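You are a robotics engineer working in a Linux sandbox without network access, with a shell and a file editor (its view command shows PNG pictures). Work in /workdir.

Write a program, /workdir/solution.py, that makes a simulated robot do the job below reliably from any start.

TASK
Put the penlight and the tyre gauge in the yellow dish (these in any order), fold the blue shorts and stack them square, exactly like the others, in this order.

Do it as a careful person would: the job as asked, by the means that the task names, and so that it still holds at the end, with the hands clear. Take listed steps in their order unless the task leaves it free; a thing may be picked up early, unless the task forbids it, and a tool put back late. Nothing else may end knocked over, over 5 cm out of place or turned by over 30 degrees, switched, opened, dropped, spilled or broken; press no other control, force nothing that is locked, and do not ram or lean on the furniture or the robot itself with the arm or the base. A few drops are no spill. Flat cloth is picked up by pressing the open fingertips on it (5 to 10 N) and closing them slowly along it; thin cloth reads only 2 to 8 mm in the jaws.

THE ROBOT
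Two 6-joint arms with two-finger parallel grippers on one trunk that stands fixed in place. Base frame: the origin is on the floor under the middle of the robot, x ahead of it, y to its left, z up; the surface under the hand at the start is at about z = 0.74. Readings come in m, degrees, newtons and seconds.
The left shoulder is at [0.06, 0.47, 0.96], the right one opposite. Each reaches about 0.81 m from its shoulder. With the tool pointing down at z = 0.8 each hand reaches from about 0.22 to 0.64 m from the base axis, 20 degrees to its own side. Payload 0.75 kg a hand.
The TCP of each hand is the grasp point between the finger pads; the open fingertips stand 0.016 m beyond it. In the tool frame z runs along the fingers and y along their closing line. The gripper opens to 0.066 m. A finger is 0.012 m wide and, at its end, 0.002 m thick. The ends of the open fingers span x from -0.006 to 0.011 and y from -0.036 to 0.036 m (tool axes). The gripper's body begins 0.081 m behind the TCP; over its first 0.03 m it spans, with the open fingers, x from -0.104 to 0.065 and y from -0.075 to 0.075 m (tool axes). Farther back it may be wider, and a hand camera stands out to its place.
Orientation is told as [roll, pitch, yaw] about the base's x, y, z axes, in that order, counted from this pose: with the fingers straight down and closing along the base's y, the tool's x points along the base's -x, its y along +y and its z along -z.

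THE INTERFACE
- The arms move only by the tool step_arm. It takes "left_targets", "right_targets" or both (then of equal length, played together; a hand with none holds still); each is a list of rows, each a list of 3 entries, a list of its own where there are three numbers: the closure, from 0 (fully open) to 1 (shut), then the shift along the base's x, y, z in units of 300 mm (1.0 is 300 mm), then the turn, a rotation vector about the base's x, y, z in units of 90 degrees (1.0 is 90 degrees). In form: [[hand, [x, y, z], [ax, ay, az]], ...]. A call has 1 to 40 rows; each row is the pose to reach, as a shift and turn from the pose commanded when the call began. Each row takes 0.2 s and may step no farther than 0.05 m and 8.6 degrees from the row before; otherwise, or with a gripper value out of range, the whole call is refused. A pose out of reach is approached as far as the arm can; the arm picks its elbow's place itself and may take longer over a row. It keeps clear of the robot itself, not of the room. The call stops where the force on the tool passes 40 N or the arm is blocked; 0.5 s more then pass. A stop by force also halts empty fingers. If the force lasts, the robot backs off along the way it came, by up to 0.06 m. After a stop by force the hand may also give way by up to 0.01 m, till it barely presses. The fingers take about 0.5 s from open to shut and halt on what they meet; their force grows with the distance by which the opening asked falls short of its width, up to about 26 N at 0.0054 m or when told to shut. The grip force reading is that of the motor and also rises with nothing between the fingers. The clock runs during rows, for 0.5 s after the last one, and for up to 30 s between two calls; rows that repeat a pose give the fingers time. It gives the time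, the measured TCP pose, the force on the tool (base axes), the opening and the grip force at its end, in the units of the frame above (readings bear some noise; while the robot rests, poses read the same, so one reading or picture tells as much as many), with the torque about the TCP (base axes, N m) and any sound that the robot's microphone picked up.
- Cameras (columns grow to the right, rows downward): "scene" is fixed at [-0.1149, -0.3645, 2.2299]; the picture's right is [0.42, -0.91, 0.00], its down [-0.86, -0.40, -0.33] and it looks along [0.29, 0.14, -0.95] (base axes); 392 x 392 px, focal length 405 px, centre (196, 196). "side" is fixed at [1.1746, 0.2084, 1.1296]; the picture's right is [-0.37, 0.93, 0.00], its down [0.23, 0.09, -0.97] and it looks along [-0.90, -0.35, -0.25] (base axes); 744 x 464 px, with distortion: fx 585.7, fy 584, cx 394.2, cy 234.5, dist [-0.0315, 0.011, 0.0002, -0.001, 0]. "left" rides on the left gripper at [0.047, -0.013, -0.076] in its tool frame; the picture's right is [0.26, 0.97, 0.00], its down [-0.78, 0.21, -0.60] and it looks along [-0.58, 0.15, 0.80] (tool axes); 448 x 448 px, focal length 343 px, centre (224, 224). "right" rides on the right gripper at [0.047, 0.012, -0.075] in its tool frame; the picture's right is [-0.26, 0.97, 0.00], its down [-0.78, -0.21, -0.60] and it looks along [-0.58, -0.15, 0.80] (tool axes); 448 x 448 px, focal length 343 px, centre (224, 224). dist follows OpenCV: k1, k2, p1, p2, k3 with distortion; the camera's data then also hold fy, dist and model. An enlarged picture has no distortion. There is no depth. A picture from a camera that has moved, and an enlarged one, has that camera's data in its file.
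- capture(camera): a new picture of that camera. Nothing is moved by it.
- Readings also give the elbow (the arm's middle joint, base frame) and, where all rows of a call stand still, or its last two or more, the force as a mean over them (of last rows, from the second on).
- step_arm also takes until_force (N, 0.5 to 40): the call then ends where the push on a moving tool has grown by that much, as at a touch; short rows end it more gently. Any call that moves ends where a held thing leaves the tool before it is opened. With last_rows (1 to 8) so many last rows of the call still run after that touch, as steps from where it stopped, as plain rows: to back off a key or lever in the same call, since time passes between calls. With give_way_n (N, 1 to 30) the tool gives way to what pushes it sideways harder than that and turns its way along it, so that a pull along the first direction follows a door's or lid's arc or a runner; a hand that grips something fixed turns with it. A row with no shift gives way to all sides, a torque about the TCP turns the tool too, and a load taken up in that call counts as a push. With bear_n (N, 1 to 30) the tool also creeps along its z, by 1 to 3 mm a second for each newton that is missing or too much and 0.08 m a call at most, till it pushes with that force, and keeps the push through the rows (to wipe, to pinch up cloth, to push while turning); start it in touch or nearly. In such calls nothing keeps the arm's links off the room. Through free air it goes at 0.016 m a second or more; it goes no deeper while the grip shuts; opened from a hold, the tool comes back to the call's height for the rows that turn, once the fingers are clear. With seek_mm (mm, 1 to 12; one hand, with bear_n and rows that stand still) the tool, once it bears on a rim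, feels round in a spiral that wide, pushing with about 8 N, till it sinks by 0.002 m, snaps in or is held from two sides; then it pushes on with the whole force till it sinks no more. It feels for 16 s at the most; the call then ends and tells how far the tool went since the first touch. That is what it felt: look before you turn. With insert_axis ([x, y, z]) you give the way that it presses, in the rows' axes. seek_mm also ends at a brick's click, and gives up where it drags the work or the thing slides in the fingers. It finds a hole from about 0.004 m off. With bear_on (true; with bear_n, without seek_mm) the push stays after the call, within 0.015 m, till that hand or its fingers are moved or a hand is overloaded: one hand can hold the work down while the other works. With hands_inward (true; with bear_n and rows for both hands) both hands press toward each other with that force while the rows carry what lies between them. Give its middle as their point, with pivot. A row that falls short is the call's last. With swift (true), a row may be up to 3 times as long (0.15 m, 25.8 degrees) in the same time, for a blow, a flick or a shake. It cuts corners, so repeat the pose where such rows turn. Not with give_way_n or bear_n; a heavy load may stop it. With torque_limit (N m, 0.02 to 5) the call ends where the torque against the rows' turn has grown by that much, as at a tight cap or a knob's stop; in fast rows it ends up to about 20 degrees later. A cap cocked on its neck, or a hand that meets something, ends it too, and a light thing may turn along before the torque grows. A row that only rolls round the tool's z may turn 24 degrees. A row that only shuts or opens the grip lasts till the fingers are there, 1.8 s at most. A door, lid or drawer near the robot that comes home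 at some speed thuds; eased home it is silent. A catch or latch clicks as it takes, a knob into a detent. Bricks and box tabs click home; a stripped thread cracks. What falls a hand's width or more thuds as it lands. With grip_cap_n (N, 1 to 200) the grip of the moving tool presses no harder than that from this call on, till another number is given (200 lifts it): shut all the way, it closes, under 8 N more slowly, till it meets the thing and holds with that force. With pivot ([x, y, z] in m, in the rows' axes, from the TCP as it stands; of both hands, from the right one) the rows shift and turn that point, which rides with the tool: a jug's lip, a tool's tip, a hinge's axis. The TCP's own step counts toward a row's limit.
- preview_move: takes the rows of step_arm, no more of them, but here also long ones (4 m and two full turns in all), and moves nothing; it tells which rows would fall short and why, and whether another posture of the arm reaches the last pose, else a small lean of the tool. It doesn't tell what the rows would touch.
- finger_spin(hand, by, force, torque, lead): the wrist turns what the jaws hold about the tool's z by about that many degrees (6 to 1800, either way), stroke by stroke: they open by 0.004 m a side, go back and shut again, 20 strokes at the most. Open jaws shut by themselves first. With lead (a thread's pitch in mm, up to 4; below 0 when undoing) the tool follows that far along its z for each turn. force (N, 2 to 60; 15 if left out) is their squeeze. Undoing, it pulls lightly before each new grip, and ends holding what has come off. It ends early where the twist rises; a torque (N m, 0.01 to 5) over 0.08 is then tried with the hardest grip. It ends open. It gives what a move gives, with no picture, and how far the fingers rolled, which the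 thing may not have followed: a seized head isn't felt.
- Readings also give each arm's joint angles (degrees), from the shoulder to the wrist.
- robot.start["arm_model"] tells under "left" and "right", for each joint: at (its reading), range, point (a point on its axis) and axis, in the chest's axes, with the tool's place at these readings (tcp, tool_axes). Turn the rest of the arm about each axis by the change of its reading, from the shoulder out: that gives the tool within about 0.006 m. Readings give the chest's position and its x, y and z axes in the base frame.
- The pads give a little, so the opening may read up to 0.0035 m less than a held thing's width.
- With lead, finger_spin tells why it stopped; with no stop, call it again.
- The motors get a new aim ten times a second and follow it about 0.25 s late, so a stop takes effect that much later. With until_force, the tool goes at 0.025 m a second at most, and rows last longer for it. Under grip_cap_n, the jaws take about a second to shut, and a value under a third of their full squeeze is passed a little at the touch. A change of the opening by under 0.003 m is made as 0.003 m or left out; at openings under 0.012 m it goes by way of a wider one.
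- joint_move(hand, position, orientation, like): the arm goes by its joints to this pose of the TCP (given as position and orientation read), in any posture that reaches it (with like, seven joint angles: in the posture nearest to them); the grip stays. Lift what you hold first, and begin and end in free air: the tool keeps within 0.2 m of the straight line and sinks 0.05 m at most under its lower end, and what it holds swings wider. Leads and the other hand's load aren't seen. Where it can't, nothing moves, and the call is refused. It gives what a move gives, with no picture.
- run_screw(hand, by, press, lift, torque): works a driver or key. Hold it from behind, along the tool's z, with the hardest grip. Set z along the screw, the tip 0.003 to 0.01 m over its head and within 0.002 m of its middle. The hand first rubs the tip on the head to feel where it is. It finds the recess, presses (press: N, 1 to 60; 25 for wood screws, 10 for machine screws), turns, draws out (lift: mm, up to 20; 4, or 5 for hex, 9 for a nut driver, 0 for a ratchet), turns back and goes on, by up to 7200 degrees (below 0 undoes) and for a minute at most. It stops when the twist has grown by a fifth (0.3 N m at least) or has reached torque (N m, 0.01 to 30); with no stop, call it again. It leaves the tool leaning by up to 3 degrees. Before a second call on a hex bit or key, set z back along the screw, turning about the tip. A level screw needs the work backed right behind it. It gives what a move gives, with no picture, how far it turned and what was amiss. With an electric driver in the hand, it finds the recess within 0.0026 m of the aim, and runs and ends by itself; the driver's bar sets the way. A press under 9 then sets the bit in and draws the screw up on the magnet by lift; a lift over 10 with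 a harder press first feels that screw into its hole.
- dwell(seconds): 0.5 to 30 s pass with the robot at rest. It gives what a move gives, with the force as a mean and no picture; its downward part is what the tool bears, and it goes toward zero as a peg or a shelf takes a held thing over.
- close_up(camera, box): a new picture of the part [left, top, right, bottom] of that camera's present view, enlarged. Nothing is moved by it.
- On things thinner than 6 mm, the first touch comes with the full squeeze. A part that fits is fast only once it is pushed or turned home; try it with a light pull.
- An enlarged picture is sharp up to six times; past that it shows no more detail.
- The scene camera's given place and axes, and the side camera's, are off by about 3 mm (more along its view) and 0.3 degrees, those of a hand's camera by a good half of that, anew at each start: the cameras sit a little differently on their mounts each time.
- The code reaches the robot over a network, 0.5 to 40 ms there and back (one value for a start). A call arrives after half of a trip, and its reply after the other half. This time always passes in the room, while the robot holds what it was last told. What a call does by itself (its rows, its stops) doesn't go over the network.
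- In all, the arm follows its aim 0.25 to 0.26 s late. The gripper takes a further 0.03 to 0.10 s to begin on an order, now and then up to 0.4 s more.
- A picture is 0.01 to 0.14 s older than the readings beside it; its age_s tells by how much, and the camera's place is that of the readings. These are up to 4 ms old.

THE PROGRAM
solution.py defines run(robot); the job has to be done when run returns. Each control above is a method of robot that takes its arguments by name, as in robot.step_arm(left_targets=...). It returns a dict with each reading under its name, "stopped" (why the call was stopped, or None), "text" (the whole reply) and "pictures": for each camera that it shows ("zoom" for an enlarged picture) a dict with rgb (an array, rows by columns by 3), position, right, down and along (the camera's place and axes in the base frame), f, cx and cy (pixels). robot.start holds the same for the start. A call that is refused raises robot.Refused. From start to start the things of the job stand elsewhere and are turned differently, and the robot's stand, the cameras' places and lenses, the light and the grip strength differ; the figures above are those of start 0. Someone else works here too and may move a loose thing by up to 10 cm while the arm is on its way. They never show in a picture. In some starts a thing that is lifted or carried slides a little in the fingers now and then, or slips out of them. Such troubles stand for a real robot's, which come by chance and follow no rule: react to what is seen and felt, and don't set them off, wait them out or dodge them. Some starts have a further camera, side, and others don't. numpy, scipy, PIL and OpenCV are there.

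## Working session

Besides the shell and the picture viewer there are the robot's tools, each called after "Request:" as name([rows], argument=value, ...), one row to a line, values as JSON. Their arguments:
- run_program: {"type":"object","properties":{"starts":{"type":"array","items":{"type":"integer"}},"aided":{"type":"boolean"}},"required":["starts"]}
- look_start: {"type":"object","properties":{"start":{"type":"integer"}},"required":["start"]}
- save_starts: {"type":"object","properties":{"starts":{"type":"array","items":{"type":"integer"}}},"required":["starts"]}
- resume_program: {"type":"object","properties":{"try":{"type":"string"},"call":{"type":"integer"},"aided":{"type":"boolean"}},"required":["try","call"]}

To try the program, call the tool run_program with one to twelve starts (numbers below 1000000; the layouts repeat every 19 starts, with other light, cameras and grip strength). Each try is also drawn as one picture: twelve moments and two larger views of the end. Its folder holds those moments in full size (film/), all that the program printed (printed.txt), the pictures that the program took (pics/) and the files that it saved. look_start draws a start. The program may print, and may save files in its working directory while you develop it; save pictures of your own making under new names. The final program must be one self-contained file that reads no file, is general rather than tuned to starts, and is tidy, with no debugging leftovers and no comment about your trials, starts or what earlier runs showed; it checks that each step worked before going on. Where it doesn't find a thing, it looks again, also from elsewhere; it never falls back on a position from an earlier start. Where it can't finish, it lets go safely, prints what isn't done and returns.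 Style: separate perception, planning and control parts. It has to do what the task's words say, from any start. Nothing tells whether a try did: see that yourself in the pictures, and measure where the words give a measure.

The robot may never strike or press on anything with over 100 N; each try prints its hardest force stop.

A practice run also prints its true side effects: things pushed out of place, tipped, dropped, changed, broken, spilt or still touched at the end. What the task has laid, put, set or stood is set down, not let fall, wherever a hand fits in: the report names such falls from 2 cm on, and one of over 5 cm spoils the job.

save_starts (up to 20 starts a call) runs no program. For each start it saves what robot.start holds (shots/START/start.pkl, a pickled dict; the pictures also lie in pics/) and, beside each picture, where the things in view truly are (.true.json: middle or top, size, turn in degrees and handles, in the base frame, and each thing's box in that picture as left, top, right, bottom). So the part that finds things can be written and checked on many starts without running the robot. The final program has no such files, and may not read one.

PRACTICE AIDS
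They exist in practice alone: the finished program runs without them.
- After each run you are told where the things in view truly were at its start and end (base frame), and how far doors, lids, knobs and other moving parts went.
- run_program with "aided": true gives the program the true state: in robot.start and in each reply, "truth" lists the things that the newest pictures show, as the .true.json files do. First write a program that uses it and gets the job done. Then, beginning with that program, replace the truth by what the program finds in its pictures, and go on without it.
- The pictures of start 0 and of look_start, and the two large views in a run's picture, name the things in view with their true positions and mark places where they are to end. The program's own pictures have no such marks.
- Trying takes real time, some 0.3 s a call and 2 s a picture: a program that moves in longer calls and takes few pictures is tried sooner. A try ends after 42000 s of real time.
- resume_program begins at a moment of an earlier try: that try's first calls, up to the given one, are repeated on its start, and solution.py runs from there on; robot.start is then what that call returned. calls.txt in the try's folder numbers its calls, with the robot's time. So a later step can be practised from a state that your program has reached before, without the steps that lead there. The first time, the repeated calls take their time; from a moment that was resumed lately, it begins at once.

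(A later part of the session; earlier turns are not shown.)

```bash
cd /workdir; cat src/d_tshorts.py
```

```text
# ----------------------------------------------------------------------------
# The job: the shorts
# ----------------------------------------------------------------------------

WIDE_HOLD = {"left": -20, "right": 20}


class Spreader:
    """Gets the shorts from a heap, or from a fold gone wrong, to a hold on both ends of their waistband."""

    TWISTS = (15, -55, -100, -25, -130, -75)

    def __init__(self, workplace):
        self.workplace = workplace
        self.arms, self.hands, self.cameras = workplace.arms, workplace.hands, workplace.cameras
        self.near, self.front = workplace.table.near, workplace.table.front

    def take_waistband(self):
        if self.take_first_corner() and self.take_second_corner():
            return
        self.take_farthest_corners()
        if not self.take_trailing_waistband():
            raise Setback("the waistband is not found")

    def take_first_corner(self):
        """Takes an end of the waistband with the left hand, if it is known where one lies; tells whether it has."""
        corner, self.workplace.waist_corner = self.workplace.waist_corner, None
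        if corner is not None:
            return self.take_corner_from_table(corner)
        in_tray = not self.gather() and touches(self.workplace.tray, self.workplace.find_shorts(), 0.0)
        return in_tray and any(map(self.take_corner_from_tray, (False, True)))

    def gather(self):
        """Leaves the cloth in one hand at most, and tells which."""
        arms, hands = self.arms, self.hands
        holding = [hand for hand in HANDS if hands.holds_cloth(hand)]
        if len(holding) == 2:
            self.hand_over("left")
        for hand in HANDS:
            if hand not in holding and not arms.is_parked(hand):
                hands.release([hand])
        arms.park()
        return holding[0] if holding else None

    def hand_over(self, keeper):
        """Lets the cloth hang from one hand, and frees the other where the cloth has little way to swing."""
        other, span, x = OTHER[keeper], self.hands.span(), self.front + 0.09
        self.arms.carry({**reaching(keeper, (x, 0.09 * SIDE[keeper], TABLE + 0.6), 80),
                         **reaching(other, (x, (0.2 * span + 0.04) * SIDE[other], TABLE + 0.6 - 0.65 * span), 0)})
        self.arms.set_closure([other], closure_for(0.045), hold=2)
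        self.arms.park([other])

    def take_anywhere(self, hand, point, ground):
        point = at(point, ground + 0.007)
        self.hands.hover({hand: Pinch(point, 0.0, 0.045, 90)}, height=0.08)
        if not self.hands.pinch({hand: point}, level=False):
            raise Setback("the shorts are not caught")

    def pick_up(self):
        """Takes the loose shorts near their edge with the hand that reaches them better, and tells which."""
        view, cloth = self.workplace.look_at_shorts(self.workplace.find_shorts(), 0.4)
        points = view.points[view.grown(cloth, -0.025) & (view.points[..., 0] > self.front)]
        hand, point = min(((hand, point) for hand in HANDS for point in points[::20]),
                          key=lambda choice: abs(distance(choice[1], SHOULDER[choice[0]]) - 0.45))
        self.take_anywhere(hand, point, TABLE)
        return hand

    def raise_clear(self, hand):
        """Lifts the cloth straight up from where the hand holds it, and on till it hangs free."""
        arms = self.arms
        start = arms.position(hand)
        arms.carry({hand: (at(start, max(start[2], TABLE + 0.36)), yaw_of(arms.aim[hand].axes))})
        self.hands.tighten([hand])
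        arms.carry(reaching(hand, (0.5, (0.25 if hand == "left" else -0.1), TABLE + 0.65), 60))

    def pinch_tip(self, hand, tip):
        """Pinches a corner that lies on the table; the hand's own camera has a say in where it is."""
        point = at(tip.point + 0.017 * tip.inward, TABLE + 0.004)
        try:
            self.hands.hover({hand: Pinch(point, heading(tip.inward) + 35 * SIDE[hand], 0.045, 40)}, height=0.05)
        except Setback:
            return False
        seen = tip_near(self.cameras.hand_view(hand, tip.point, 0.07, TABLE + 0.009), tip.point) or tip
        return self.pinch_or_leave(hand, point + at(seen.point - tip.point, 0) / 2)

    def pinch_or_leave(self, hand, point):
        if self.hands.pinch({hand: point}, level=False):
            return True
        self.hands.release([hand])
        self.arms.park([hand])
        return False

    def hangs_by_waist(self):
        """Lifts both pinches, and tells whether they are a waistband's width apart."""
        self.arms.carry({hand: ((0.46, 0.14 * SIDE[hand], TABLE + 0.56), WIDE_HOLD[hand]) for hand in HANDS})
        span = self.hands.stretch(0.38)
        return 0.3 < span < 0.365 and all(map(self.hands.holds_cloth, HANDS))

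    # From one end of the waistband

    def take_corner_from_table(self, expected):
        """Pinches the outermost end of the waistband so narrowly that the other end stays out, should it lie beneath."""
        hands, inset = self.hands, 0.017
        hands.leave_lying()
        for thickest in (0.0046, 0.0046, 0.007):
            view, cloth = self.workplace.look_at_shorts(expected.origin, 0.2, cell=0.0015)
            tip = outermost_tip(cloth_tips(view, cloth, view.seen, 0.016), expected)
            if tip is None or touches(self.workplace.tray, tip.point, 0.01):
                break
            point = at(tip.point + inset * tip.inward, TABLE + 0.004)
            hands.hover({"left": Pinch(point, expected.angle + 90, 0.02 + inset, 40, (0.0,))}, height=0.05)
            seen = tip_near(self.cameras.hand_view("left", tip.point, 0.07, TABLE + 0.012), tip.point, 0.02) or tip
            point += at(seen.point - tip.point, 0) / 2
            caught = hands.pinch({"left": point}, level=False)
            if caught and self.arms.opening("left") < thickest:
                return True
            inset += -0.006 if caught else 0.007
            hands.leave_lying()
        return False

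    def take_corner_from_tray(self, by_hand):
        tray, z = self.workplace.look_at_tray(), TABLE + 0.012
        view = self.cameras.top_view(tray.frame.origin, 0.2, z, 0.0012)
        wall = tray.frame.world([(-0.1, tray.width / 2), (0, tray.width / 2)])
        if by_hand or not view.sample(view.framed, wall).all():
            view = self.workplace.view_by_hand(wall.mean(axis=0), 0.15, z)
        tips = cloth_tips(view, largest_patch(view.coloured("blue")), view.seen, 0.014)
        if not tips:
            return False
        corner = max(tips, key=lambda tip: tray.frame.local(tip.point) @ (-0.35, 1)).point
        inset = 0.026 * unit(tray.frame.world((0.02, 0.01)) - corner)
        self.hands.hover({"left": Pinch(at(corner + inset, z - 0.005), tray.frame.angle + 90, 0.045, 10)}, height=0.05)
        seen = tip_near(self.cameras.hand_view("left", corner, 0.07, z), corner)
        return seen is not None and self.pinch_or_leave("left", at(seen.point + inset, z - 0.005))

    def take_second_corner(self):
        """Trails the shorts from the left hand till the right has the waistband's other end, and tells whether it has."""
        self.raise_clear("left")
        for count, twist in enumerate(self.TWISTS):
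            if not self.hands.holds_cloth("left"):
                break
            self.trail_from_corner(twist, 0.05 if count else 0.075)
            tip = self.second_corner()
            if tip and self.pinch_tip("right", tip):
                if self.hangs_by_waist():
                    return True
                self.gather()
        return False

    def trail_from_corner(self, twist, overshoot):
        """Lets the shorts hang from the left hand and draws them sideways onto the table."""
        x = max(0.34, self.near + 0.05)
        start, end = -leftmost_reach(x, 0.63), leftmost_reach(x + 0.13, 0.685) + overshoot
        self.arms.carry(reaching("left", (x, start, TABLE + 0.63), 85, twist), hold=3)
        self.arms.carry(reaching("left", (x, start + 0.02, TABLE + 0.53), 60, twist),
                        reaching("left", (x + 0.01, end, TABLE + 0.285), 0, twist))

    def second_corner(self):
        """The waistband's other end, where it lies free beyond the trailing cloth, or None."""
        for lowered in (False, True):
            hand = self.arms.position("left")
            view = self.cameras.top_view(hand[:2] + (0.08, -0.08), 0.2, TABLE + 0.01, 0.0015)
            tips = cloth_tips(view, view.coloured("blue"), view.warmth() > 0.4 * self.workplace.warmth)
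            tip, length = likeliest_waist_end(tips, hand, 0.27 if lowered else 0.285)
            if lowered or length < 0.335:
                return tip
            self.arms.shift({"left": -0.03 * UP})

    # From anywhere

    def take_farthest_corners(self):
        """Hands the shorts on by whatever hangs lowest, which leads to the outer corners of both legs."""
        holder = self.gather() or self.pick_up()
        self.raise_clear(holder)
        for count in range(8):
            if not self.hands.holds_cloth(holder):
                break
            tail = self.draw_out_tail(holder)
            if tail and self.pinch_tip(OTHER[holder], tail):
                half = self.hands.span() / 2
                self.arms.carry(*two_handed(Frame(np.array([self.front + 0.12, 0.0]), 0.0), half, [(0, 0.42)], WIDE_HOLD))
                if self.hands.stretch(0.72) > 0.66 - 0.008 * count and all(map(self.hands.holds_cloth, HANDS)):
                    return
                if all(map(self.hands.holds_cloth, HANDS)):
                    self.hand_over(OTHER[holder])
                holder = self.gather() or holder
        raise Setback("the legs' corners are not found")

    def draw_out_tail(self, holder):
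        """Brushes the hanging shorts over the table, ever lower, till their lowest corner trails; gives it or None."""
        x, side = max(0.36, self.near + 0.1), SIDE[holder]
        for height in (0.55, 0.47, 0.39, 0.31, 0.23, 0.15):
            start = -side * leftmost_reach(x, 0.585 if height > 0.5 else 0.63)
            self.arms.carry(reaching(holder, (x, start, TABLE + height + 0.18), 100), hold=4)
            self.arms.carry(reaching(holder, (x, 0.3 * side, TABLE + height), 70), step=0.035)
            view = self.cameras.top_view((x, 0.03 * side), 0.23, TABLE + 0.005, 0.0015)
            beneath = self.workplace.on_table(view) & (np.abs(view.points[..., 0] - x) < 0.13)
            tail = farthest_tip(view, self.workplace.beside_pile(view) & beneath, (0.0, -side))
            if tail and tail.point[0] < self.front:
                x = min(x + 0.07, 0.51)
            elif tail and side * tail.point[1] < 0.12:
                return tail
        return None

    def take_trailing_waistband(self):
        """Lays the shorts down from their legs' corners and takes the ends of the edge that trails; tells whether it has."""
        frame, edge = Frame(np.array([0.0, 0.015]), 0.0), self.front + 0.055
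        stations = drawing_out(edge) + [(min(edge + 0.42, room_ahead(frame, 0.25, FAR_REACH)), 0.04)]
        self.hands.lay(two_handed(frame, 0.25, stations, WIDE_HOLD, TABLE + 0.02))
        self.hands.release(HANDS)
        view, cloth = self.workplace.look_at_shorts(frame.world((edge + 0.13, 0)), cell=0.0015)
        ends = nearest_waist_ends([tip for tip in cloth_tips(view, cloth, view.seen) if self.front < tip.point[0] < edge + 0.15])
        return ends and all(self.pinch_tip(hand, ends[hand]) for hand in HANDS) and self.hangs_by_waist()

    # Out of the way

    def take_off_pile(self):
        """Moves the shorts from the pile's top, or from near it, to the left, and keeps hold of them."""
        if self.gather() == "right":
            self.put_down()
        if not self.hands.holds_cloth("left"):
            try:
                self.take_anywhere("left", self.workplace.find_shorts(), TABLE)
            except Setback:
                self.take_anywhere("left", self.workplace.pile.world((0.09, -0.07)), PILE_TOP)
        self.raise_clear("left")
        self.arms.carry(*(reaching("left", (self.front + 0.16, y, TABLE + height), lean)
                          for y, height, lean in ((0.22, 0.6, 60), (0.3, 0.05, 0))))

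    def put_down(self):
        """Lays what is held in the middle of the table, well away from its edge."""
        hand = self.gather()
        if hand:
            self.raise_clear(hand)
            if self.arms.carry(*(reaching(hand, (self.front + ahead, y * SIDE[hand], TABLE + height), lean)
                                 for ahead, y, height, lean in ((0.14, 0.05, 0.6, 80), (0.24, 0.12, 0.05, 0)))):
                self.hands.release([hand])


class Folder:
    """Lays the shorts out from their waistband, folds them twice and stacks them."""

    def __init__(self, workplace):
        self.workplace = workplace
        self.arms, self.hands, self.cameras = workplace.arms, workplace.hands, workplace.cameras
        self.near, self.front = workplace.table.near, workplace.table.front
        self.allowance = np.array([0.001, 0.003])

    def note_corner(self, frame, point, way):
        """Remembers where an end of the waistband lies and which way it runs, in case the folding has to begin anew."""
        self.workplace.waist_corner = Frame(frame.world(point), frame.angle + way)

    # Folding lengthwise

    def look_at_hems(self):
        view, cloth = self.workplace.look_at_shorts((self.front + 0.2, FOLDING_LINE), z=TABLE + 0.005)
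        return view, cloth, inner_hem_corners(view, cloth, Frame(np.array([self.front + 0.05, FOLDING_LINE]), 180.0))

    def lay_flat(self):
        """Draws the shorts out on the table till their legs end side by side; gives the frame between the waistband's ends."""
        frame, half = Frame(np.array([0.0, FOLDING_LINE]), 0.0), self.hands.span() / 2
        for again in range(3):
            stations = outward_lay(self.near + 0.045 + 0.012 * again, room_ahead(frame, half, FAR_REACH + 0.005))
            if again:
                self.arms.carry(*two_handed(frame, half, [(0.55, LENGTH + 0.1)], WIDE_HOLD))
            self.hands.lay(two_handed(frame, half, stations, WIDE_HOLD))
            corners = self.look_at_hems()[2]
            if corners is not None and corners[:, 0].min() > self.near + 0.015 and np.ptp(corners[:, 0]) < 0.035 + 0.01 * again:
                waist = frame_between(self.hands.holds())
                self.hands.release(HANDS)
                self.note_corner(waist, (-0.015, half), -90)
                return waist
        raise Setback("the shorts do not lie flat")

    def take_hems(self, corners):
        """Pinches the inner corners of both legs together, first closing the gap between them."""
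        hands, trusted = self.hands, 0.06
        for attempt in range(7):
            middle = corners.mean(axis=0)
            skew = np.clip(np.degrees(np.arctan2(corners[0, 0] - corners[1, 0], 0.06)), -30, 30)
            hands.hover({"right": Pinch(at(middle + (0.018, 0), TABLE + 0.004), 90 + skew, FULL_OPENING, 10)}, 90, height=0.06)
            view = self.cameras.hand_view("right", middle, 0.11, TABLE + 0.005)
            seen = inner_hem_corners(view, view.coloured("blue"), Frame(middle, 180.0))
            if seen is not None and distance(seen.mean(axis=0), middle) < trusted:
                corners = seen
            if distance(corners.mean(axis=0), middle) > 0.025:
                continue
            (x, y), gap, trusted = corners.mean(axis=0), corners[1, 1] - corners[0, 1], 0.022
            point = at((max(x + 0.018, self.near + 0.02), y), TABLE + 0.004)
            if gap > (0.022 if attempt < 2 or attempt % 2 else 0.045):
                corners = self.close_gap(corners, point)
            elif hands.pinch({"right": point}, 0.003, lift=0.04):
                return
            else:
                hands.put_back({"right": point}, {"right": closure_for(0.05)})
        raise Setback("the legs' ends are not caught")

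    def close_gap(self, corners, point):
        """Draws the legs' ends together, or one of them if the fingers do not span the gap; tells where they should be now."""
        arms, hands = self.arms, self.hands
        gap = corners[1, 1] - corners[0, 1]
        one_sided = gap > 0.05
        point = point - (0, one_sided * (gap - 0.042) / 2, 0)
        opening = max(FULL_OPENING + 0.008 - gap, 0.025)
        hands.press({"right": point}, level=True)
        arms.set_closure(["right"], closure_for(opening))
        arms.settle({"right": hands.tool_place("right", point) + 0.04 * UP}, 0.02)
        return corners + np.outer((1, one_sided - 1), (0, (FULL_OPENING - opening) / 2))

    def take_centre_line(self, waist):
        """Pinches the flat shorts in the waistband's middle, lifts any pleat out of them and pinches the legs' ends."""
        view, cloth, corners = self.look_at_hems()
        if corners is None:
            raise Setback("the shorts do not lie flat")
        ahead, edge = direction(waist.angle), edge_point(view, cloth, waist, (-0.08, 0), 0, 0.12)
        inset = max(0.03, 1.25 * (distance(edge, SHOULDER["left"]) - 0.7))
        point = at(edge - inset * ahead, TABLE + 0.004)
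        self.hands.hover({"left": Pinch(point, waist.angle + 90, 0.045, 20)}, 90, height=0.06)
        for least in (0.0038, 0.0036, 0.0033):
            if self.hands.pinch({"left": point}, least):
                break
            # The lower layer lags behind, so the upper one is set back onto it.
            point -= at(0.016 * ahead, 0)
            self.hands.put_back({"left": point}, {"left": closure_for(0.045)})
        else:
            raise Setback("the waistband's middle is not caught")
        pleat = max(LENGTH - 0.02 - distance(edge, corners.mean(axis=0)), 0.0)
        self.arms.carry({"left": (point + (0.04 + 0.9 * pleat) * UP, yaw_of(self.arms.aim["left"].axes))}, step=0.03)
        self.take_hems(corners)

    def halve(self, waist):
        """Lifts the flat shorts by their centre line and lays them down doubled, across the table."""
        arms, hands = self.arms, self.hands
        self.take_centre_line(waist)
        self.workplace.waist_corner = None
        yaws = {hand: wrapped(yaw_of(arms.aim[hand].axes) + 90) for hand in HANDS}
        lay = Frame(np.array([max(self.near + 0.035, 0.275), 0.0]), 0.0)
        arms.carry(*(two_handed(Frame(np.array([x, FOLDING_LINE - 0.02]), angle), half, [(0, height)], yaws)[0]
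                     for x, angle, half, height in ((0.43, -70, 0.16, 0.27), (0.45, -35, 0.18, 0.33), (0.5, 0, 0.19, 0.37))))
        half = hands.stretch(0.45) / 2
        hands.lay(two_handed(lay, half, inward_lay(0.285, min(0.455, room_ahead(lay, half, 0.745))), yaws))
        hands.release(HANDS)
        self.note_corner(lay, (0.17, half + 0.013), 180)

    # Folding across

    def take_cross_fold(self):
        """Pinches all layers of the halved shorts at both ends of the second fold."""
        view, cloth = self.workplace.look_at_shorts((self.front + 0.13, 0.0))
        strip, misfit = measure_strip(view, cloth)
        if misfit > 0.014:
            raise Setback("the shorts are not halved neatly")
        along, slant = cross_fold({along: strip_edge(view, cloth, strip, along, 1) for along in (0.36, 0.4, 0.44)})
        points = {}
        for hand, inset in (("left", 0.026), ("right", 0.043)):
            across = strip_edge(view, cloth, strip, along, -SIDE[hand]) + SIDE[hand] * inset
            points[hand] = at(strip.world((along + slant * (across - 0.135), across)), TABLE + 0.007)
        line = frame_between(points).angle
        self.hands.hover({hand: Pinch(points[hand], line, FULL_OPENING, 60) for hand in HANDS}, -90, height=0.05)
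        deeper = {hand: -0.012 * SIDE[hand] * left_of(direction(line)) for hand in HANDS}
        if not self.hands.pinch(points, 0.004, deeper, lift=0.06, force=18.0, tug=True):
            raise Setback("the cross fold is not caught")

    def held_line(self):
        """The frame between the hands, half their distance, and their yaws in that frame."""
        frame = frame_between(self.hands.holds())
        return frame, self.hands.span() / 2, {hand: yaw_of(self.arms.aim[hand].axes) - frame.angle for hand in HANDS}

    def fold_across(self):
        """Lifts the halved shorts by the cross fold and lays them down doubled, without letting go."""
        self.take_cross_fold()
        self.workplace.waist_corner = None
        held, half, yaws = self.held_line()
        self.arms.carry(*(two_handed(Frame(held.origin + (ahead, 0), angle), half, [(0, height)], yaws)[0]
                          for ahead, angle, height in ((0, 90, 0.2), (0.015, 75, 0.31), (0.045, 45, 0.33), (0.09, 0, 0.34))))
        half = self.hands.stretch(0.26) / 2
        lay = Frame(np.array([max(self.near + 0.02, 0.3), 0.01]), 0.0)
        self.hands.lay(two_handed(lay, half, inward_lay(0.265, min(0.435, room_ahead(lay, half, 0.745))), yaws))

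    def set_aside(self, stacking):
        """Slides the folded shorts to the left, where the left hand keeps its hold, and checks them."""
        _, half, yaws = self.held_line()
        aside = waiting_place(self.workplace.table, stacking, half)
        self.arms.carry(*two_handed(aside, half, [(0, self.arms.aim["right"].position[2] - TABLE), (0, 0.03)], yaws), step=0.03)
        hold = self.hands.fingertips("right")
        self.hands.release(["right"])
        self.note_corner(aside, (0.225, -0.058), 90)
        return self.check_pack(aside, hold)

    def check_pack(self, aside, hold):
        """The rectangle round the folded shorts, and where the right hand can take them again."""
        view, cloth = self.workplace.look_at_shorts(aside.world((0.1, 0)), 0.26, TABLE + 0.015, 0.0015)
        arm = (view.warmth() < 0.4 * self.workplace.warmth) & ~view.coloured("blue") & self.workplace.on_table(view)
        pack, misfit = measure_pack(view, cloth, view.grown(view.grown(arm, -0.004), 0.006), aside.angle)
        if misfit > 0.012 or not (0.252 < pack.length < 0.3 and 0.289 < pack.width < 0.335):
            raise Setback("the shorts are not folded neatly")
        edge = edge_point(view, cloth, pack.frame, pack.frame.local(hold) + (0.03, 0), 180)
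        return pack, edge + 0.016 * direction(pack.frame.angle)

    # Stacking

    def lay_on_pile(self, pack, hold):
        """Lifts the folded shorts by their fold and lays them on the pile; tells where they were let go."""
        arms, hands, pile = self.arms, self.hands, self.workplace.pile
        ahead, point = direction(pack.frame.angle), at(hold, TABLE + 0.008)
        left = hands.fingertips("left")
        hands.hover({"right": Pinch(point, pack.frame.angle, 0.056, 35)}, height=0.05)
        if not hands.pinch({"right": point}, 0.0042, {"right": 0.005 * ahead}):
            raise Setback("the folded shorts are not caught")
        self.workplace.waist_corner = None
        goals = {hand: pile.world(STACK.frame.world(pack.frame.local(place) + self.allowance))
                 for hand, place in (("left", left), ("right", hold + 0.01 * ahead))}
        lay = frame_between(goals)
        held, half, yaws = self.held_line()
        arms.carry(*two_handed(held, half, [(0.02, 0.1), (0.05, 0.25), (0.05, 0.34)], yaws))
        arms.carry(*two_handed(lay, half, [(0.15, 0.37)], yaws))
        half = hands.stretch(0.26) / 2 - 0.002
        lay = Frame(Frame(goals["left"], lay.angle).world((0, -half)), lay.angle)
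        room = room_ahead(lay, half, 0.745)
        places = two_handed(lay, half, [(min(ahead, room), height) for ahead, height in PILE_LAY], yaws, PILE_TOP + 0.006)
        hands.lay(places)
        arms.settle({hand: place[0] for hand, place in places[-1].items()}, 0.005)
        holds = hands.holds()
        hands.release(HANDS)
        return holds

    def lies_square(self):
        """Whether the shorts keep within the pile's edges; the next lay allows for what stands out."""
        self.arms.park()
        pile = self.workplace.pile
        overhang = measure_overhang(self.cameras.top_view(pile.world(PILE_MIDDLE), 0.27, PILE_TOP + 0.006, 0.0015), pile, STACK)
        self.allowance += 0.6 * np.subtract(*overhang.clip(0))
        return overhang.max() < 0.014

    def take_back(self, holds):
        """Takes the stacked shorts again by the places where they were let go."""
        line = frame_between(holds).angle
        points = {hand: at(hold[:2] - 0.008 * direction(line), PILE_TOP + 0.008) for hand, hold in holds.items()}
        self.hands.hover({hand: Pinch(points[hand], line, 0.056, 35) for hand in HANDS}, height=0.05)
        if not self.hands.pinch(points, 0.0042, {hand: 0.005 * direction(line) for hand in HANDS}):
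            raise Setback("the stacked shorts are not caught")
```

```bash
cd /workdir; cat src/e_job.py; cat src/a_plans.py
```

```text
# ----------------------------------------------------------------------------
# The job as a whole
# ----------------------------------------------------------------------------

class Job:
    """Does the steps in their order, and leaves the pile and the tray where they were."""

    FOLDING_TRIES = 10
    PATIENCE = 1700.0

    def __init__(self, robot):
        self.workplace = Workplace(robot)
        self.tidier = Tidier(self.workplace)
        self.spreader = Spreader(self.workplace)
        self.folder = Folder(self.workplace)
        self.tray_home = self.workplace.look_at_tray().frame
        self.pile_home = self.workplace.look_at_pile()
        self.pile_fetched = False
        self.stacked = False

    def steps(self):
        return [
            ("the penlight is not in the dish", lambda: self.tidier.put_in_dish("penlight", "tyre gauge")),
            ("the tyre gauge is not in the dish", lambda: self.tidier.put_in_dish("tyre gauge", "penlight")),
            ("the shorts are not folded and stacked", self.fold_and_stack),
            ("the pile is not back in its place", self.return_pile),
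            ("the tray is not back in its place", self.return_tray),
            ("the dish does not hold both things at the end", self.check_dish),
        ]

    def attempt(self, step):
        """Does a step, and gives the reason if it fails."""
        try:
            step()
        except (Setback, self.workplace.arms.robot.Refused) as failure:
            return str(failure)
        except (ValueError, IndexError):
            return "a picture does not show what it should"
        return None

    def fold_and_stack(self):
        workplace = self.workplace
        self.tidier.slide_tray(tray_aside(workplace.table, workplace.look_at_tray()))
        dish = workplace.look_for("dish")
        aside, stacking = pile_aside(workplace.table, workplace.look_at_pile(), dish), stacking_place(workplace.table, dish)
        self.tidier.slide_pile(aside, 0.03)
        for tries_left in reversed(range(self.FOLDING_TRIES)):
            reason = self.attempt(self.fold) or self.attempt(lambda: self.stack(stacking))
            if reason is None:
                return
            last = not tries_left or self.out_of_patience()
            if self.pile_fetched and not (last and self.stacked):
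                self.make_room(aside)
            if last:
                self.spreader.put_down()
                raise Setback(reason)

    def fold(self):
        self.spreader.take_waistband()
        self.folder.halve(self.folder.lay_flat())
        self.folder.fold_across()

    def stack(self, stacking):
        """Brings the pile to where both hands reach over it, and lays the folded shorts on it till they lie square."""
        folder = self.folder
        pack, hold = folder.set_aside(stacking)
        for _ in range(3):
            self.pile_fetched = True
            self.workplace.look_at_pile()
            self.tidier.slide_pile(stacking, 0.02)
            holds = folder.lay_on_pile(pack, hold)
            self.stacked = True
            if folder.lies_square():
                return
            if self.out_of_patience():
                break
            folder.take_back(holds)
            self.stacked = False
            pack, hold = folder.set_aside(stacking)
        raise Setback("the shorts do not lie square on the pile")

    def out_of_patience(self):
        return self.workplace.arms.readings["clock"] > self.PATIENCE

    def make_room(self, aside):
        """Parts the shorts from the pile, and moves the pile out of their way again."""
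        if self.workplace.waist_corner is None:
            self.spreader.take_off_pile()
        else:
            self.workplace.hands.leave_lying()
        self.stacked = False
        self.workplace.look_at_pile()
        self.tidier.slide_pile(aside, 0.03)
        self.pile_fetched = False

    def return_pile(self):
        self.workplace.look_at_pile()
        if self.stacked:
            self.tidier.push_stack(self.pile_home)
        else:
            self.tidier.slide_pile(self.pile_home, 0.025)

    def return_tray(self):
        if not self.stacked and not touches(self.workplace.tray, self.workplace.find_shorts(), 0.0):
            raise Setback("the shorts lie in its way")
        self.tidier.slide_tray(self.tray_home)

    def check_dish(self):
        self.tidier.put_in_dish("penlight", "tyre gauge")
        self.tidier.put_in_dish("tyre gauge", "penlight")

    def clear_hands(self):
        """Sets down whatever is still held, and takes the hands away."""
        arms, hands = self.workplace.arms, self.workplace.hands
        for hand in HANDS:
            if arms.aim[hand].closure > 0.94:
                if arms.opening(hand) > EMPTY:
                    point = hands.fingertips(hand)
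                    arms.shift({hand: (self.workplace.ground(point) + 0.02 - point[2]) * UP}, step=0.03)
                hands.let_go(hand, 0.02)
        arms.park()


def run(robot):
    try:
        job = Job(robot)
    except (Setback, robot.Refused) as failure:
        print(f"Nothing is done: {failure}.")
        return
    for shortcoming, step in job.steps():
        reason = job.attempt(step)
        job.attempt(job.clear_hands)
        if reason:
            print(f"Not done: {shortcoming} ({reason}).")


# ----------------------------------------------------------------------------
# Planning: places for the rigid things
# ----------------------------------------------------------------------------

def touches(box, point, margin):
    return bool((np.abs(box.frame.local(point)) < np.array([box.length, box.width]) / 2 + margin).all())


def lies_in(thing, dish):
    ends = thing.frame.world([(-thing.length / 2, 0), (thing.length / 2, 0)])
    return all(touches(dish, end, -0.005) for end in ends)


def picking_hand(thing):
    return "right" if distance(thing.frame.origin, SHOULDER["right"]) < 0.595 else "left"


def relay_place(table, tray, neighbour):
    """A free place near the table's edge that both hands reach."""
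    places = [np.array([max(table.near + x, 0.275), y]) for x in (0.09, 0.12) for y in np.arange(-0.1, 0.06, 0.02)]

    def cost(place):
        crowding = 0.3 * (touches(tray, place, 0.06) + touches(neighbour, place, 0.06))
        return max(distance(place, SHOULDER["left"]), distance(place, SHOULDER["right"]) + 0.02) + crowding

    return Frame(min(places, key=cost), 90.0)


def raking(point):
    """The path that rakes a thing out from under the robot's platform."""
    return at(point - (0.03, 0), TABLE + 0.006), at((0.265, point[1]), TABLE + 0.006)


def way_past(tray, start, end):
    """Points on the straight way between two others, drawn towards the robot where the tray stands in it."""
    points = [(start + share * (end - start))[:2] for share in SHARES]
    for point in points:
        while touches(tray, point, 0.05) and point[0] > 0.25:
            point[0] -= 0.01
    return points


def tray_aside(table, tray):
    """The nearest place for the tray that leaves room for the shorts and keeps them in the left hand's reach."""
    rim = Frame(np.zeros(2), tray.frame.angle).world(along_outline(rectangle(tray.length, tray.width), 0.02))
    steps = np.stack(np.meshgrid(np.arange(0, 0.36, 0.01), np.arange(0, 0.36, 0.01)), -1).reshape(-1, 2)
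    places = tray.frame.origin + steps
    x, y = np.moveaxis(places[:, None] + rim, -1, 0)
    in_the_way = np.maximum(0.29 - y, np.minimum(0.43 - y, table.front + 0.33 - x)).max(axis=1)
    off_table = y.max(axis=1) - (table.left - 0.01)
    too_far = np.linalg.norm(places - SHOULDER["left"][:2], axis=1) - 0.725
    cost = np.linalg.norm(steps, axis=1) + np.clip([5 * in_the_way, 20 * off_table, 20 * too_far], 0, None).sum(axis=0)
    return Frame(places[np.argmin(cost)], tray.frame.angle)


def tray_hold(tray, goal):
    """The place on a wall, and the heading across it, by which the tray slides to a goal with the least turning."""
    holds = [((-tray.length / 2, y), 0.0) for y in np.arange(-0.07, 0.071, 0.02)]
    holds += [((x, tray.width / 2), 90.0) for x in np.arange(-0.1, 0.101, 0.02)]
    across = left_of(unit(tray.frame.local(goal.origin)))

    def cost(hold):
        reach = max(distance(frame.world(hold[0]), SHOULDER["left"]) for frame in (tray.frame, goal))
        return abs(across @ hold[0]) + 0.2 * max(reach - 0.58, 0) + 5 * max(reach - 0.66, 0)

    return min(holds, key=cost)


def place_in_dish(dish, neighbour):
    """Where a thing goes in the dish's frame: beside its neighbour, if that lies there."""
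    side = np.sign(dish.frame.local(neighbour.frame.origin)[1]) if lies_in(neighbour, dish) else 1.0
    return np.array([0.0, -0.017 * side])


# ----------------------------------------------------------------------------
# Planning: the cloth's way
# ----------------------------------------------------------------------------

FAR_REACH = 0.71
# How far to the left the shorts' centre line lies while they are spread out.
FOLDING_LINE = 0.085


def leftmost_reach(x, reach=FAR_REACH):
    """How far to the left the right hand gets at this distance ahead."""
    return SHOULDER["right"][1] + np.sqrt(max(reach ** 2 - (x - SHOULDER["right"][0]) ** 2, 0))


def room_ahead(frame, half_span, reach):
    """How far ahead of a frame both hands get, side by side."""
    rooms = []
    for hand in HANDS:
        behind, aside = frame.local(SHOULDER[hand]) - (0, SIDE[hand] * half_span)
        rooms.append(behind + np.sqrt(max(reach ** 2 - aside ** 2, 0)))
    return min(rooms)


def reaching(hand, position, lean, twist=0.0):
    """A place for one hand, whose fingers lean the way the arm points."""
    return {hand: (position, bearing(hand, position) + twist, (lean, bearing(hand, position)))}


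def two_handed(frame, half_span, stations, yaws, ground=TABLE):
    """Places for both hands, side by side, at stations (ahead, height) of a frame."""
    return [{hand: (at(frame.world((ahead, SIDE[hand] * half_span)), ground + height), yaws[hand] + frame.angle)
             for hand in HANDS} for ahead, height in stations]


def likeliest_waist_end(tips, hold, shortest):
    """Of the corners on the table, one that stands out about a waistband's length from a hold, and that length."""
    lengths = [np.linalg.norm(at(tip.point, TABLE + 0.01) - hold) for tip in tips]
    choices = [(tip.sharpness + tip.point[0] - 2 * abs(length - 0.31), tip, length) for tip, length in zip(tips, lengths)
               if shortest < length < 0.365 and tip.point[0] > hold[0] + 0.04 and tip.point[1] < hold[1] + 0.01]
    return max(choices, key=lambda choice: choice[0], default=(0.0, None, 0.0))[1:]


def nearest_waist_ends(tips):
    """The nearest two corners that lie side by side a waistband's width apart, one for each hand, or None."""
    pairs = [{"left": left, "right": right} for left, right in itertools.permutations(tips, 2)
             if 0.28 < distance(left.point, right.point) < 0.41 and left.point[1] - right.point[1] > 0.25]
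    return min(pairs, key=lambda pair: sum(tip.point[0] - 0.3 * tip.sharpness for tip in pair.values()), default=None)


def drawing_out(edge):
    """Stations that drag the lower edge of the hanging shorts away from the robot, to this distance ahead."""
    start = max(edge - 0.08, 0.245)
    return [(start, LENGTH + 0.07), (start + 0.01, LENGTH - 0.01), (start + 0.12, LENGTH - 0.055), (edge + 0.275, 0.30)]


def outward_lay(hems, waist):
    """Stations that lay the shorts out between two distances ahead; what does not fit in between is laid in a pleat."""
    pleat = [(waist - 0.22, 0.21)] if waist - hems < LENGTH - 0.045 else []
    return drawing_out(hems) + pleat + [(waist - 0.035, 0.055), (waist, 0.035)]


def cross_fold(widths):
    """How far from the waist the fold runs, and its slant, such that the legs' ends come out as wide as the pile's."""
    slant = np.clip(min((0.311 - width) / (2 * (along - 0.27)) for along, width in widths.items()), 0, 0.09)
    return 0.262 - 0.06 * slant, slant


def inward_lay(drop, start):
    """Stations that brush the long and then the short edge of hanging cloth over the ground, towards the robot."""
    touch = min(start - 0.115, 0.27)
    return [(start, drop + 0.07), (start - 0.015, drop + 0.015), (start - 0.09, drop - 0.03),
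            (touch, 0.2), (touch - 0.085, 0.17), (0.04, 0.06), (0.0, 0.03)]


# An inward lay so short that little slides over the pile's far edge.
PILE_LAY = [(0.34, 0.33), (0.33, 0.265), (0.25, 0.245), (0.225, 0.195), (0.16, 0.168), (0.04, 0.06), (0.0, 0.03)]


# ----------------------------------------------------------------------------
# Planning: the pile's way
# ----------------------------------------------------------------------------

# The pile slides like a body of this radius of gyration when it is pressed on top, and when it is pushed by a side.
DRAG_GYRATION, PUSH_GYRATION = 0.13, 0.11


def pile_offset(frame, goal):
    """How far the pile's outline is from where it should be."""
    return np.linalg.norm(frame.world(FOLDED) - goal.world(FOLDED), axis=1).max()


def lies_near(frame, goal, gap, turn):
    return distance(frame.world(PILE_MIDDLE), goal.world(PILE_MIDDLE)) < gap and abs(frame.angle - goal.angle) < turn


def pile_aside(table, pile, dish):
    """Where the pile leaves room for the shorts while they are spread out."""
    if pile.world(FOLDED)[:, 1].max() < FOLDING_LINE - 0.32:
        return pile
    behind_dish = dish.frame.origin[0] + dish.width / 2 + 0.035
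    return Frame(np.array([max(pile.origin[0], behind_dish), max(FOLDING_LINE - 0.35, table.right + 0.30)]), 0.0)


def stacking_place(table, dish):
    """Where both hands reach over the pile, clear of the dish."""
    best, outline = np.array([max(table.near - 0.015, 0.26), -0.025, 12.0]), along_outline(FOLDED, 0.015)
    changes = sorted(np.ndindex(16, 5, 3), key=lambda change: np.dot(change, (1, 0.8, 1)))
    places = [Frame(np.array([x, y]), angle) for x, y, angle in best + np.array(changes) * (0.01, 0.01, 4)]
    return next((place for place in places if not any(touches(dish, point, 0.015) for point in place.world(outline))), places[0])


def waiting_place(table, stacking, half_span):
    """Where the hands set the folded shorts down while the pile is fetched."""
    return Frame(np.array([max(table.near + 0.05, 0.265), stacking.origin[1] + 0.335 - half_span]), stacking.angle - 7)


def pile_motions(angle, holds, paths, dish, gyration):
    """While points of the pile follow paths: its last headings, how errors of heading grow, and how far it shoves the dish."""
    holds, paths = holds @ (1, 1j), paths @ (1, 1j)
    arms = holds - PILE_MIDDLE @ (1, 1j)
    angles, growth = [np.radians(angle) + np.zeros(len(holds))], 0.0
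    for step in np.diff(paths).T:
        moment = step * np.conj(arms * np.exp(1j * angles[-1])) / (gyration ** 2 + np.abs(arms) ** 2)
        angles.append(angles[-1] + moment.imag)
        growth = growth - moment.real
    angles = np.stack(angles, axis=1)
    rim = dish.frame.world(along_outline(rectangle(dish.length, dish.width), 0.05)) @ (1, 1j)
    local = (rim - paths[..., None]) * np.exp(-1j * angles[..., None]) + holds[:, None, None]
    overlap = np.minimum(local.real + 0.02, 0.175 - np.abs(local.imag + 0.15)).max(axis=-1)
    return np.degrees(angles[:, -1]), np.exp(growth), overlap


def plan_drag(frame, goal, dish):
    """The path for a fingertip on the pile that brings it closest to a goal, past the dish."""
    spots = [(x, y) for x in np.arange(0.035, 0.24, 0.025) for y in -np.arange(0.035, 0.26, 0.025) if x < 0.17 or y > -0.16]
    bends = [(0.5, 0.0)] + [(share, bulge) for share in (0.15, 0.5, 0.85) for bulge in (0.04, 0.08, 0.14)]
    holds = np.repeat(spots, len(bends), axis=0)
    shares, bulges = np.tile(bends, (len(spots), 1)).T[..., None]
    starts, ends = frame.world(holds), goal.world(holds)
    vias = starts + shares * (ends - starts) + bulges * (1, 0)
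    paths = np.concatenate([np.linspace(starts, vias, 10, endpoint=False, axis=1), np.linspace(vias, ends, 11, axis=1)], axis=1)
    angles, growth, overlap = pile_motions(frame.angle, holds, paths, dish, DRAG_GYRATION)
    shove = (overlap.max(axis=1) - overlap[:, [0, -1]].max(axis=1).clip(0, 0.02)).clip(0)
    reach = np.linalg.norm(paths - SHOULDER["right"][:2], axis=-1).max(axis=1)
    cost = np.abs(angles - goal.angle) + 2 * growth + 30 * bulges[:, 0] + 1500 * shove
    cost += 30 * (reach - 0.58).clip(0) + 3000 * (reach - FAR_REACH).clip(0)
    best = np.argmin(cost)
    return [starts[best], vias[best], ends[best]]


# The rectangle that the folded shorts have to fill, in the pile's frame.
STACK = Box(Frame(np.array([0.139, -0.154]), 0.0), 0.278, 0.314)


Push = namedtuple("Push", "hand side hold start way length")
# Places on the pile's sides, each with the heading that leads into the pile.
PUSH_SPOTS = ([(x, 0, -90) for x in np.arange(0.03, 0.24, 0.025)] + [(0, -y, 0) for y in np.arange(0.045, 0.23, 0.025)]
              + [(0.272, -y, 180) for y in (0.045, 0.095, 0.145)] + [(x, -0.29, 90) for x in (0.07, 0.1, 0.13, 0.16)])
PUSHES = np.array([(*spot, skew, length) for spot in PUSH_SPOTS for skew in (-15, 0, 15)
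                   for length in (0.008, 0.018, 0.035, 0.06, 0.1, 0.15)])
PUSH_RUN_UP = 0.035
PUSH_HEIGHT = TABLE + 0.016


def wrist_reach(hand, points, headings):
    """How far from the shoulder the wrist has to be for pushes with the fingers pointing their way."""
    offsets = (points - SHOULDER[hand][:2]) @ (1, 1j)
    leans = headings + wrapped(np.angle(offsets, deg=True) - headings).clip(-65, 65)
    return np.abs(offsets - 0.135 * np.exp(1j * np.radians(leans)))


def turned(points, angles):
    products = points @ (1, 1j) * np.exp(1j * np.radians(angles))
    return np.stack([products.real, products.imag], axis=-1)


def pile_misses(origins, angles, goal):
    """How badly poses of the pile miss a goal; what lies beyond it is hard to draw back."""
    offsets = origins + turned(PILE_MIDDLE, angles) - goal.world(PILE_MIDDLE)
    gaps = np.linalg.norm(offsets, axis=-1)
    return gaps + 3 * (gaps - 0.015).clip(0, 0.04) + offsets[..., 0].clip(0) + 0.002 * np.abs(angles - goal.angle)


def first_push(frame, goal, dish, barred, depth=8, breadth=80):
    """Searches for a series of pushes that takes the pile to a goal past the dish, and gives the first one's number or -1."""
    origins, angles, costs, firsts = frame.origin[None], np.array([frame.angle]), np.zeros(1), None
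    ranking = [(pile_misses(*frame, goal) - 0.003, -1)]
    for _ in range(depth):
        states, moves = (grid.ravel() for grid in np.indices((len(angles), len(PUSHES))))
        holds, (sides, skews, lengths) = PUSHES[moves, :2], PUSHES[moves, 2:].T
        headings = angles[states] + sides + skews
        starts, ways = origins[states] + turned(holds, angles[states]), direction(headings).T
        run_ups, ends = starts - PUSH_RUN_UP * ways, starts + lengths[:, None] * ways
        reach = np.min([np.maximum(wrist_reach(hand, run_ups, headings), wrist_reach(hand, ends, headings)) for hand in HANDS], axis=0)
        angles, _, overlap = pile_motions(angles[states], holds, np.linspace(starts, ends, 5, axis=1), dish, PUSH_GYRATION)
        origins, firsts = ends - turned(holds, angles), moves if firsts is None else firsts[states]
        misses = pile_misses(origins, angles, goal)
        costs = costs[states] + 0.003 + 0.03 * misses + 0.00005 * np.abs(skews) + 0.3 * (reach - 0.57).clip(0)
        costs += 3 * (overlap[:, 1:].max(axis=1) + 0.12 * lengths - overlap[:, 0].clip(0.016)).clip(0)
        blocked = (np.abs(dish.frame.local(run_ups)) < np.array([dish.length, dish.width]) / 2 + 0.025).all(axis=1)
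        blocked |= (reach > 0.585) | (run_ups[:, 0] - 0.03 * ways[:, 0] < PLATFORM_EDGE + 0.06)
        blocked |= origins[:, 0] < min(frame.origin[0], 0.26) - 0.02
        costs += 10 * (blocked | np.isin(firsts, barred))
        order = np.argsort(costs + misses)
        ranking.append(((costs + misses)[order[0]], firsts[order[0]]))
        cells = np.rint(np.column_stack([origins[order] / 0.035, angles[order] / 10])) @ (1, 1e3, 1e6)
        kept = order[np.sort(np.unique(cells, return_index=True)[1])[:breadth]]
        origins, angles, costs, firsts = origins[kept], angles[kept], costs[kept], firsts[kept]
    return min(ranking)[1]


def plan_push(frame, goal, dish):
    """The next push towards a goal that a hand can make, or None if there is none or no need of one."""
    if lies_near(frame, goal, 0.02, 11):
        return None
    barred = []
    for _ in range(25):
        barred.append(first_push(frame, goal, dish, barred))
        if barred[-1] < 0:
            break
        x, y, side, skew, length = PUSHES[barred[-1]]
        start, way = frame.world((x, y)), direction(frame.angle + side + skew)
        path = [at(start + step * way, PUSH_HEIGHT) for step in (-PUSH_RUN_UP, length)]
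        costs = {hand: path_options(hand, path, way)[1].min(initial=np.inf) for hand in HANDS}
        hand = min(costs, key=costs.get)
        if np.isfinite(costs[hand]):
            return Push(hand, side, np.array([x, y]), start, way, length)
    return None
```

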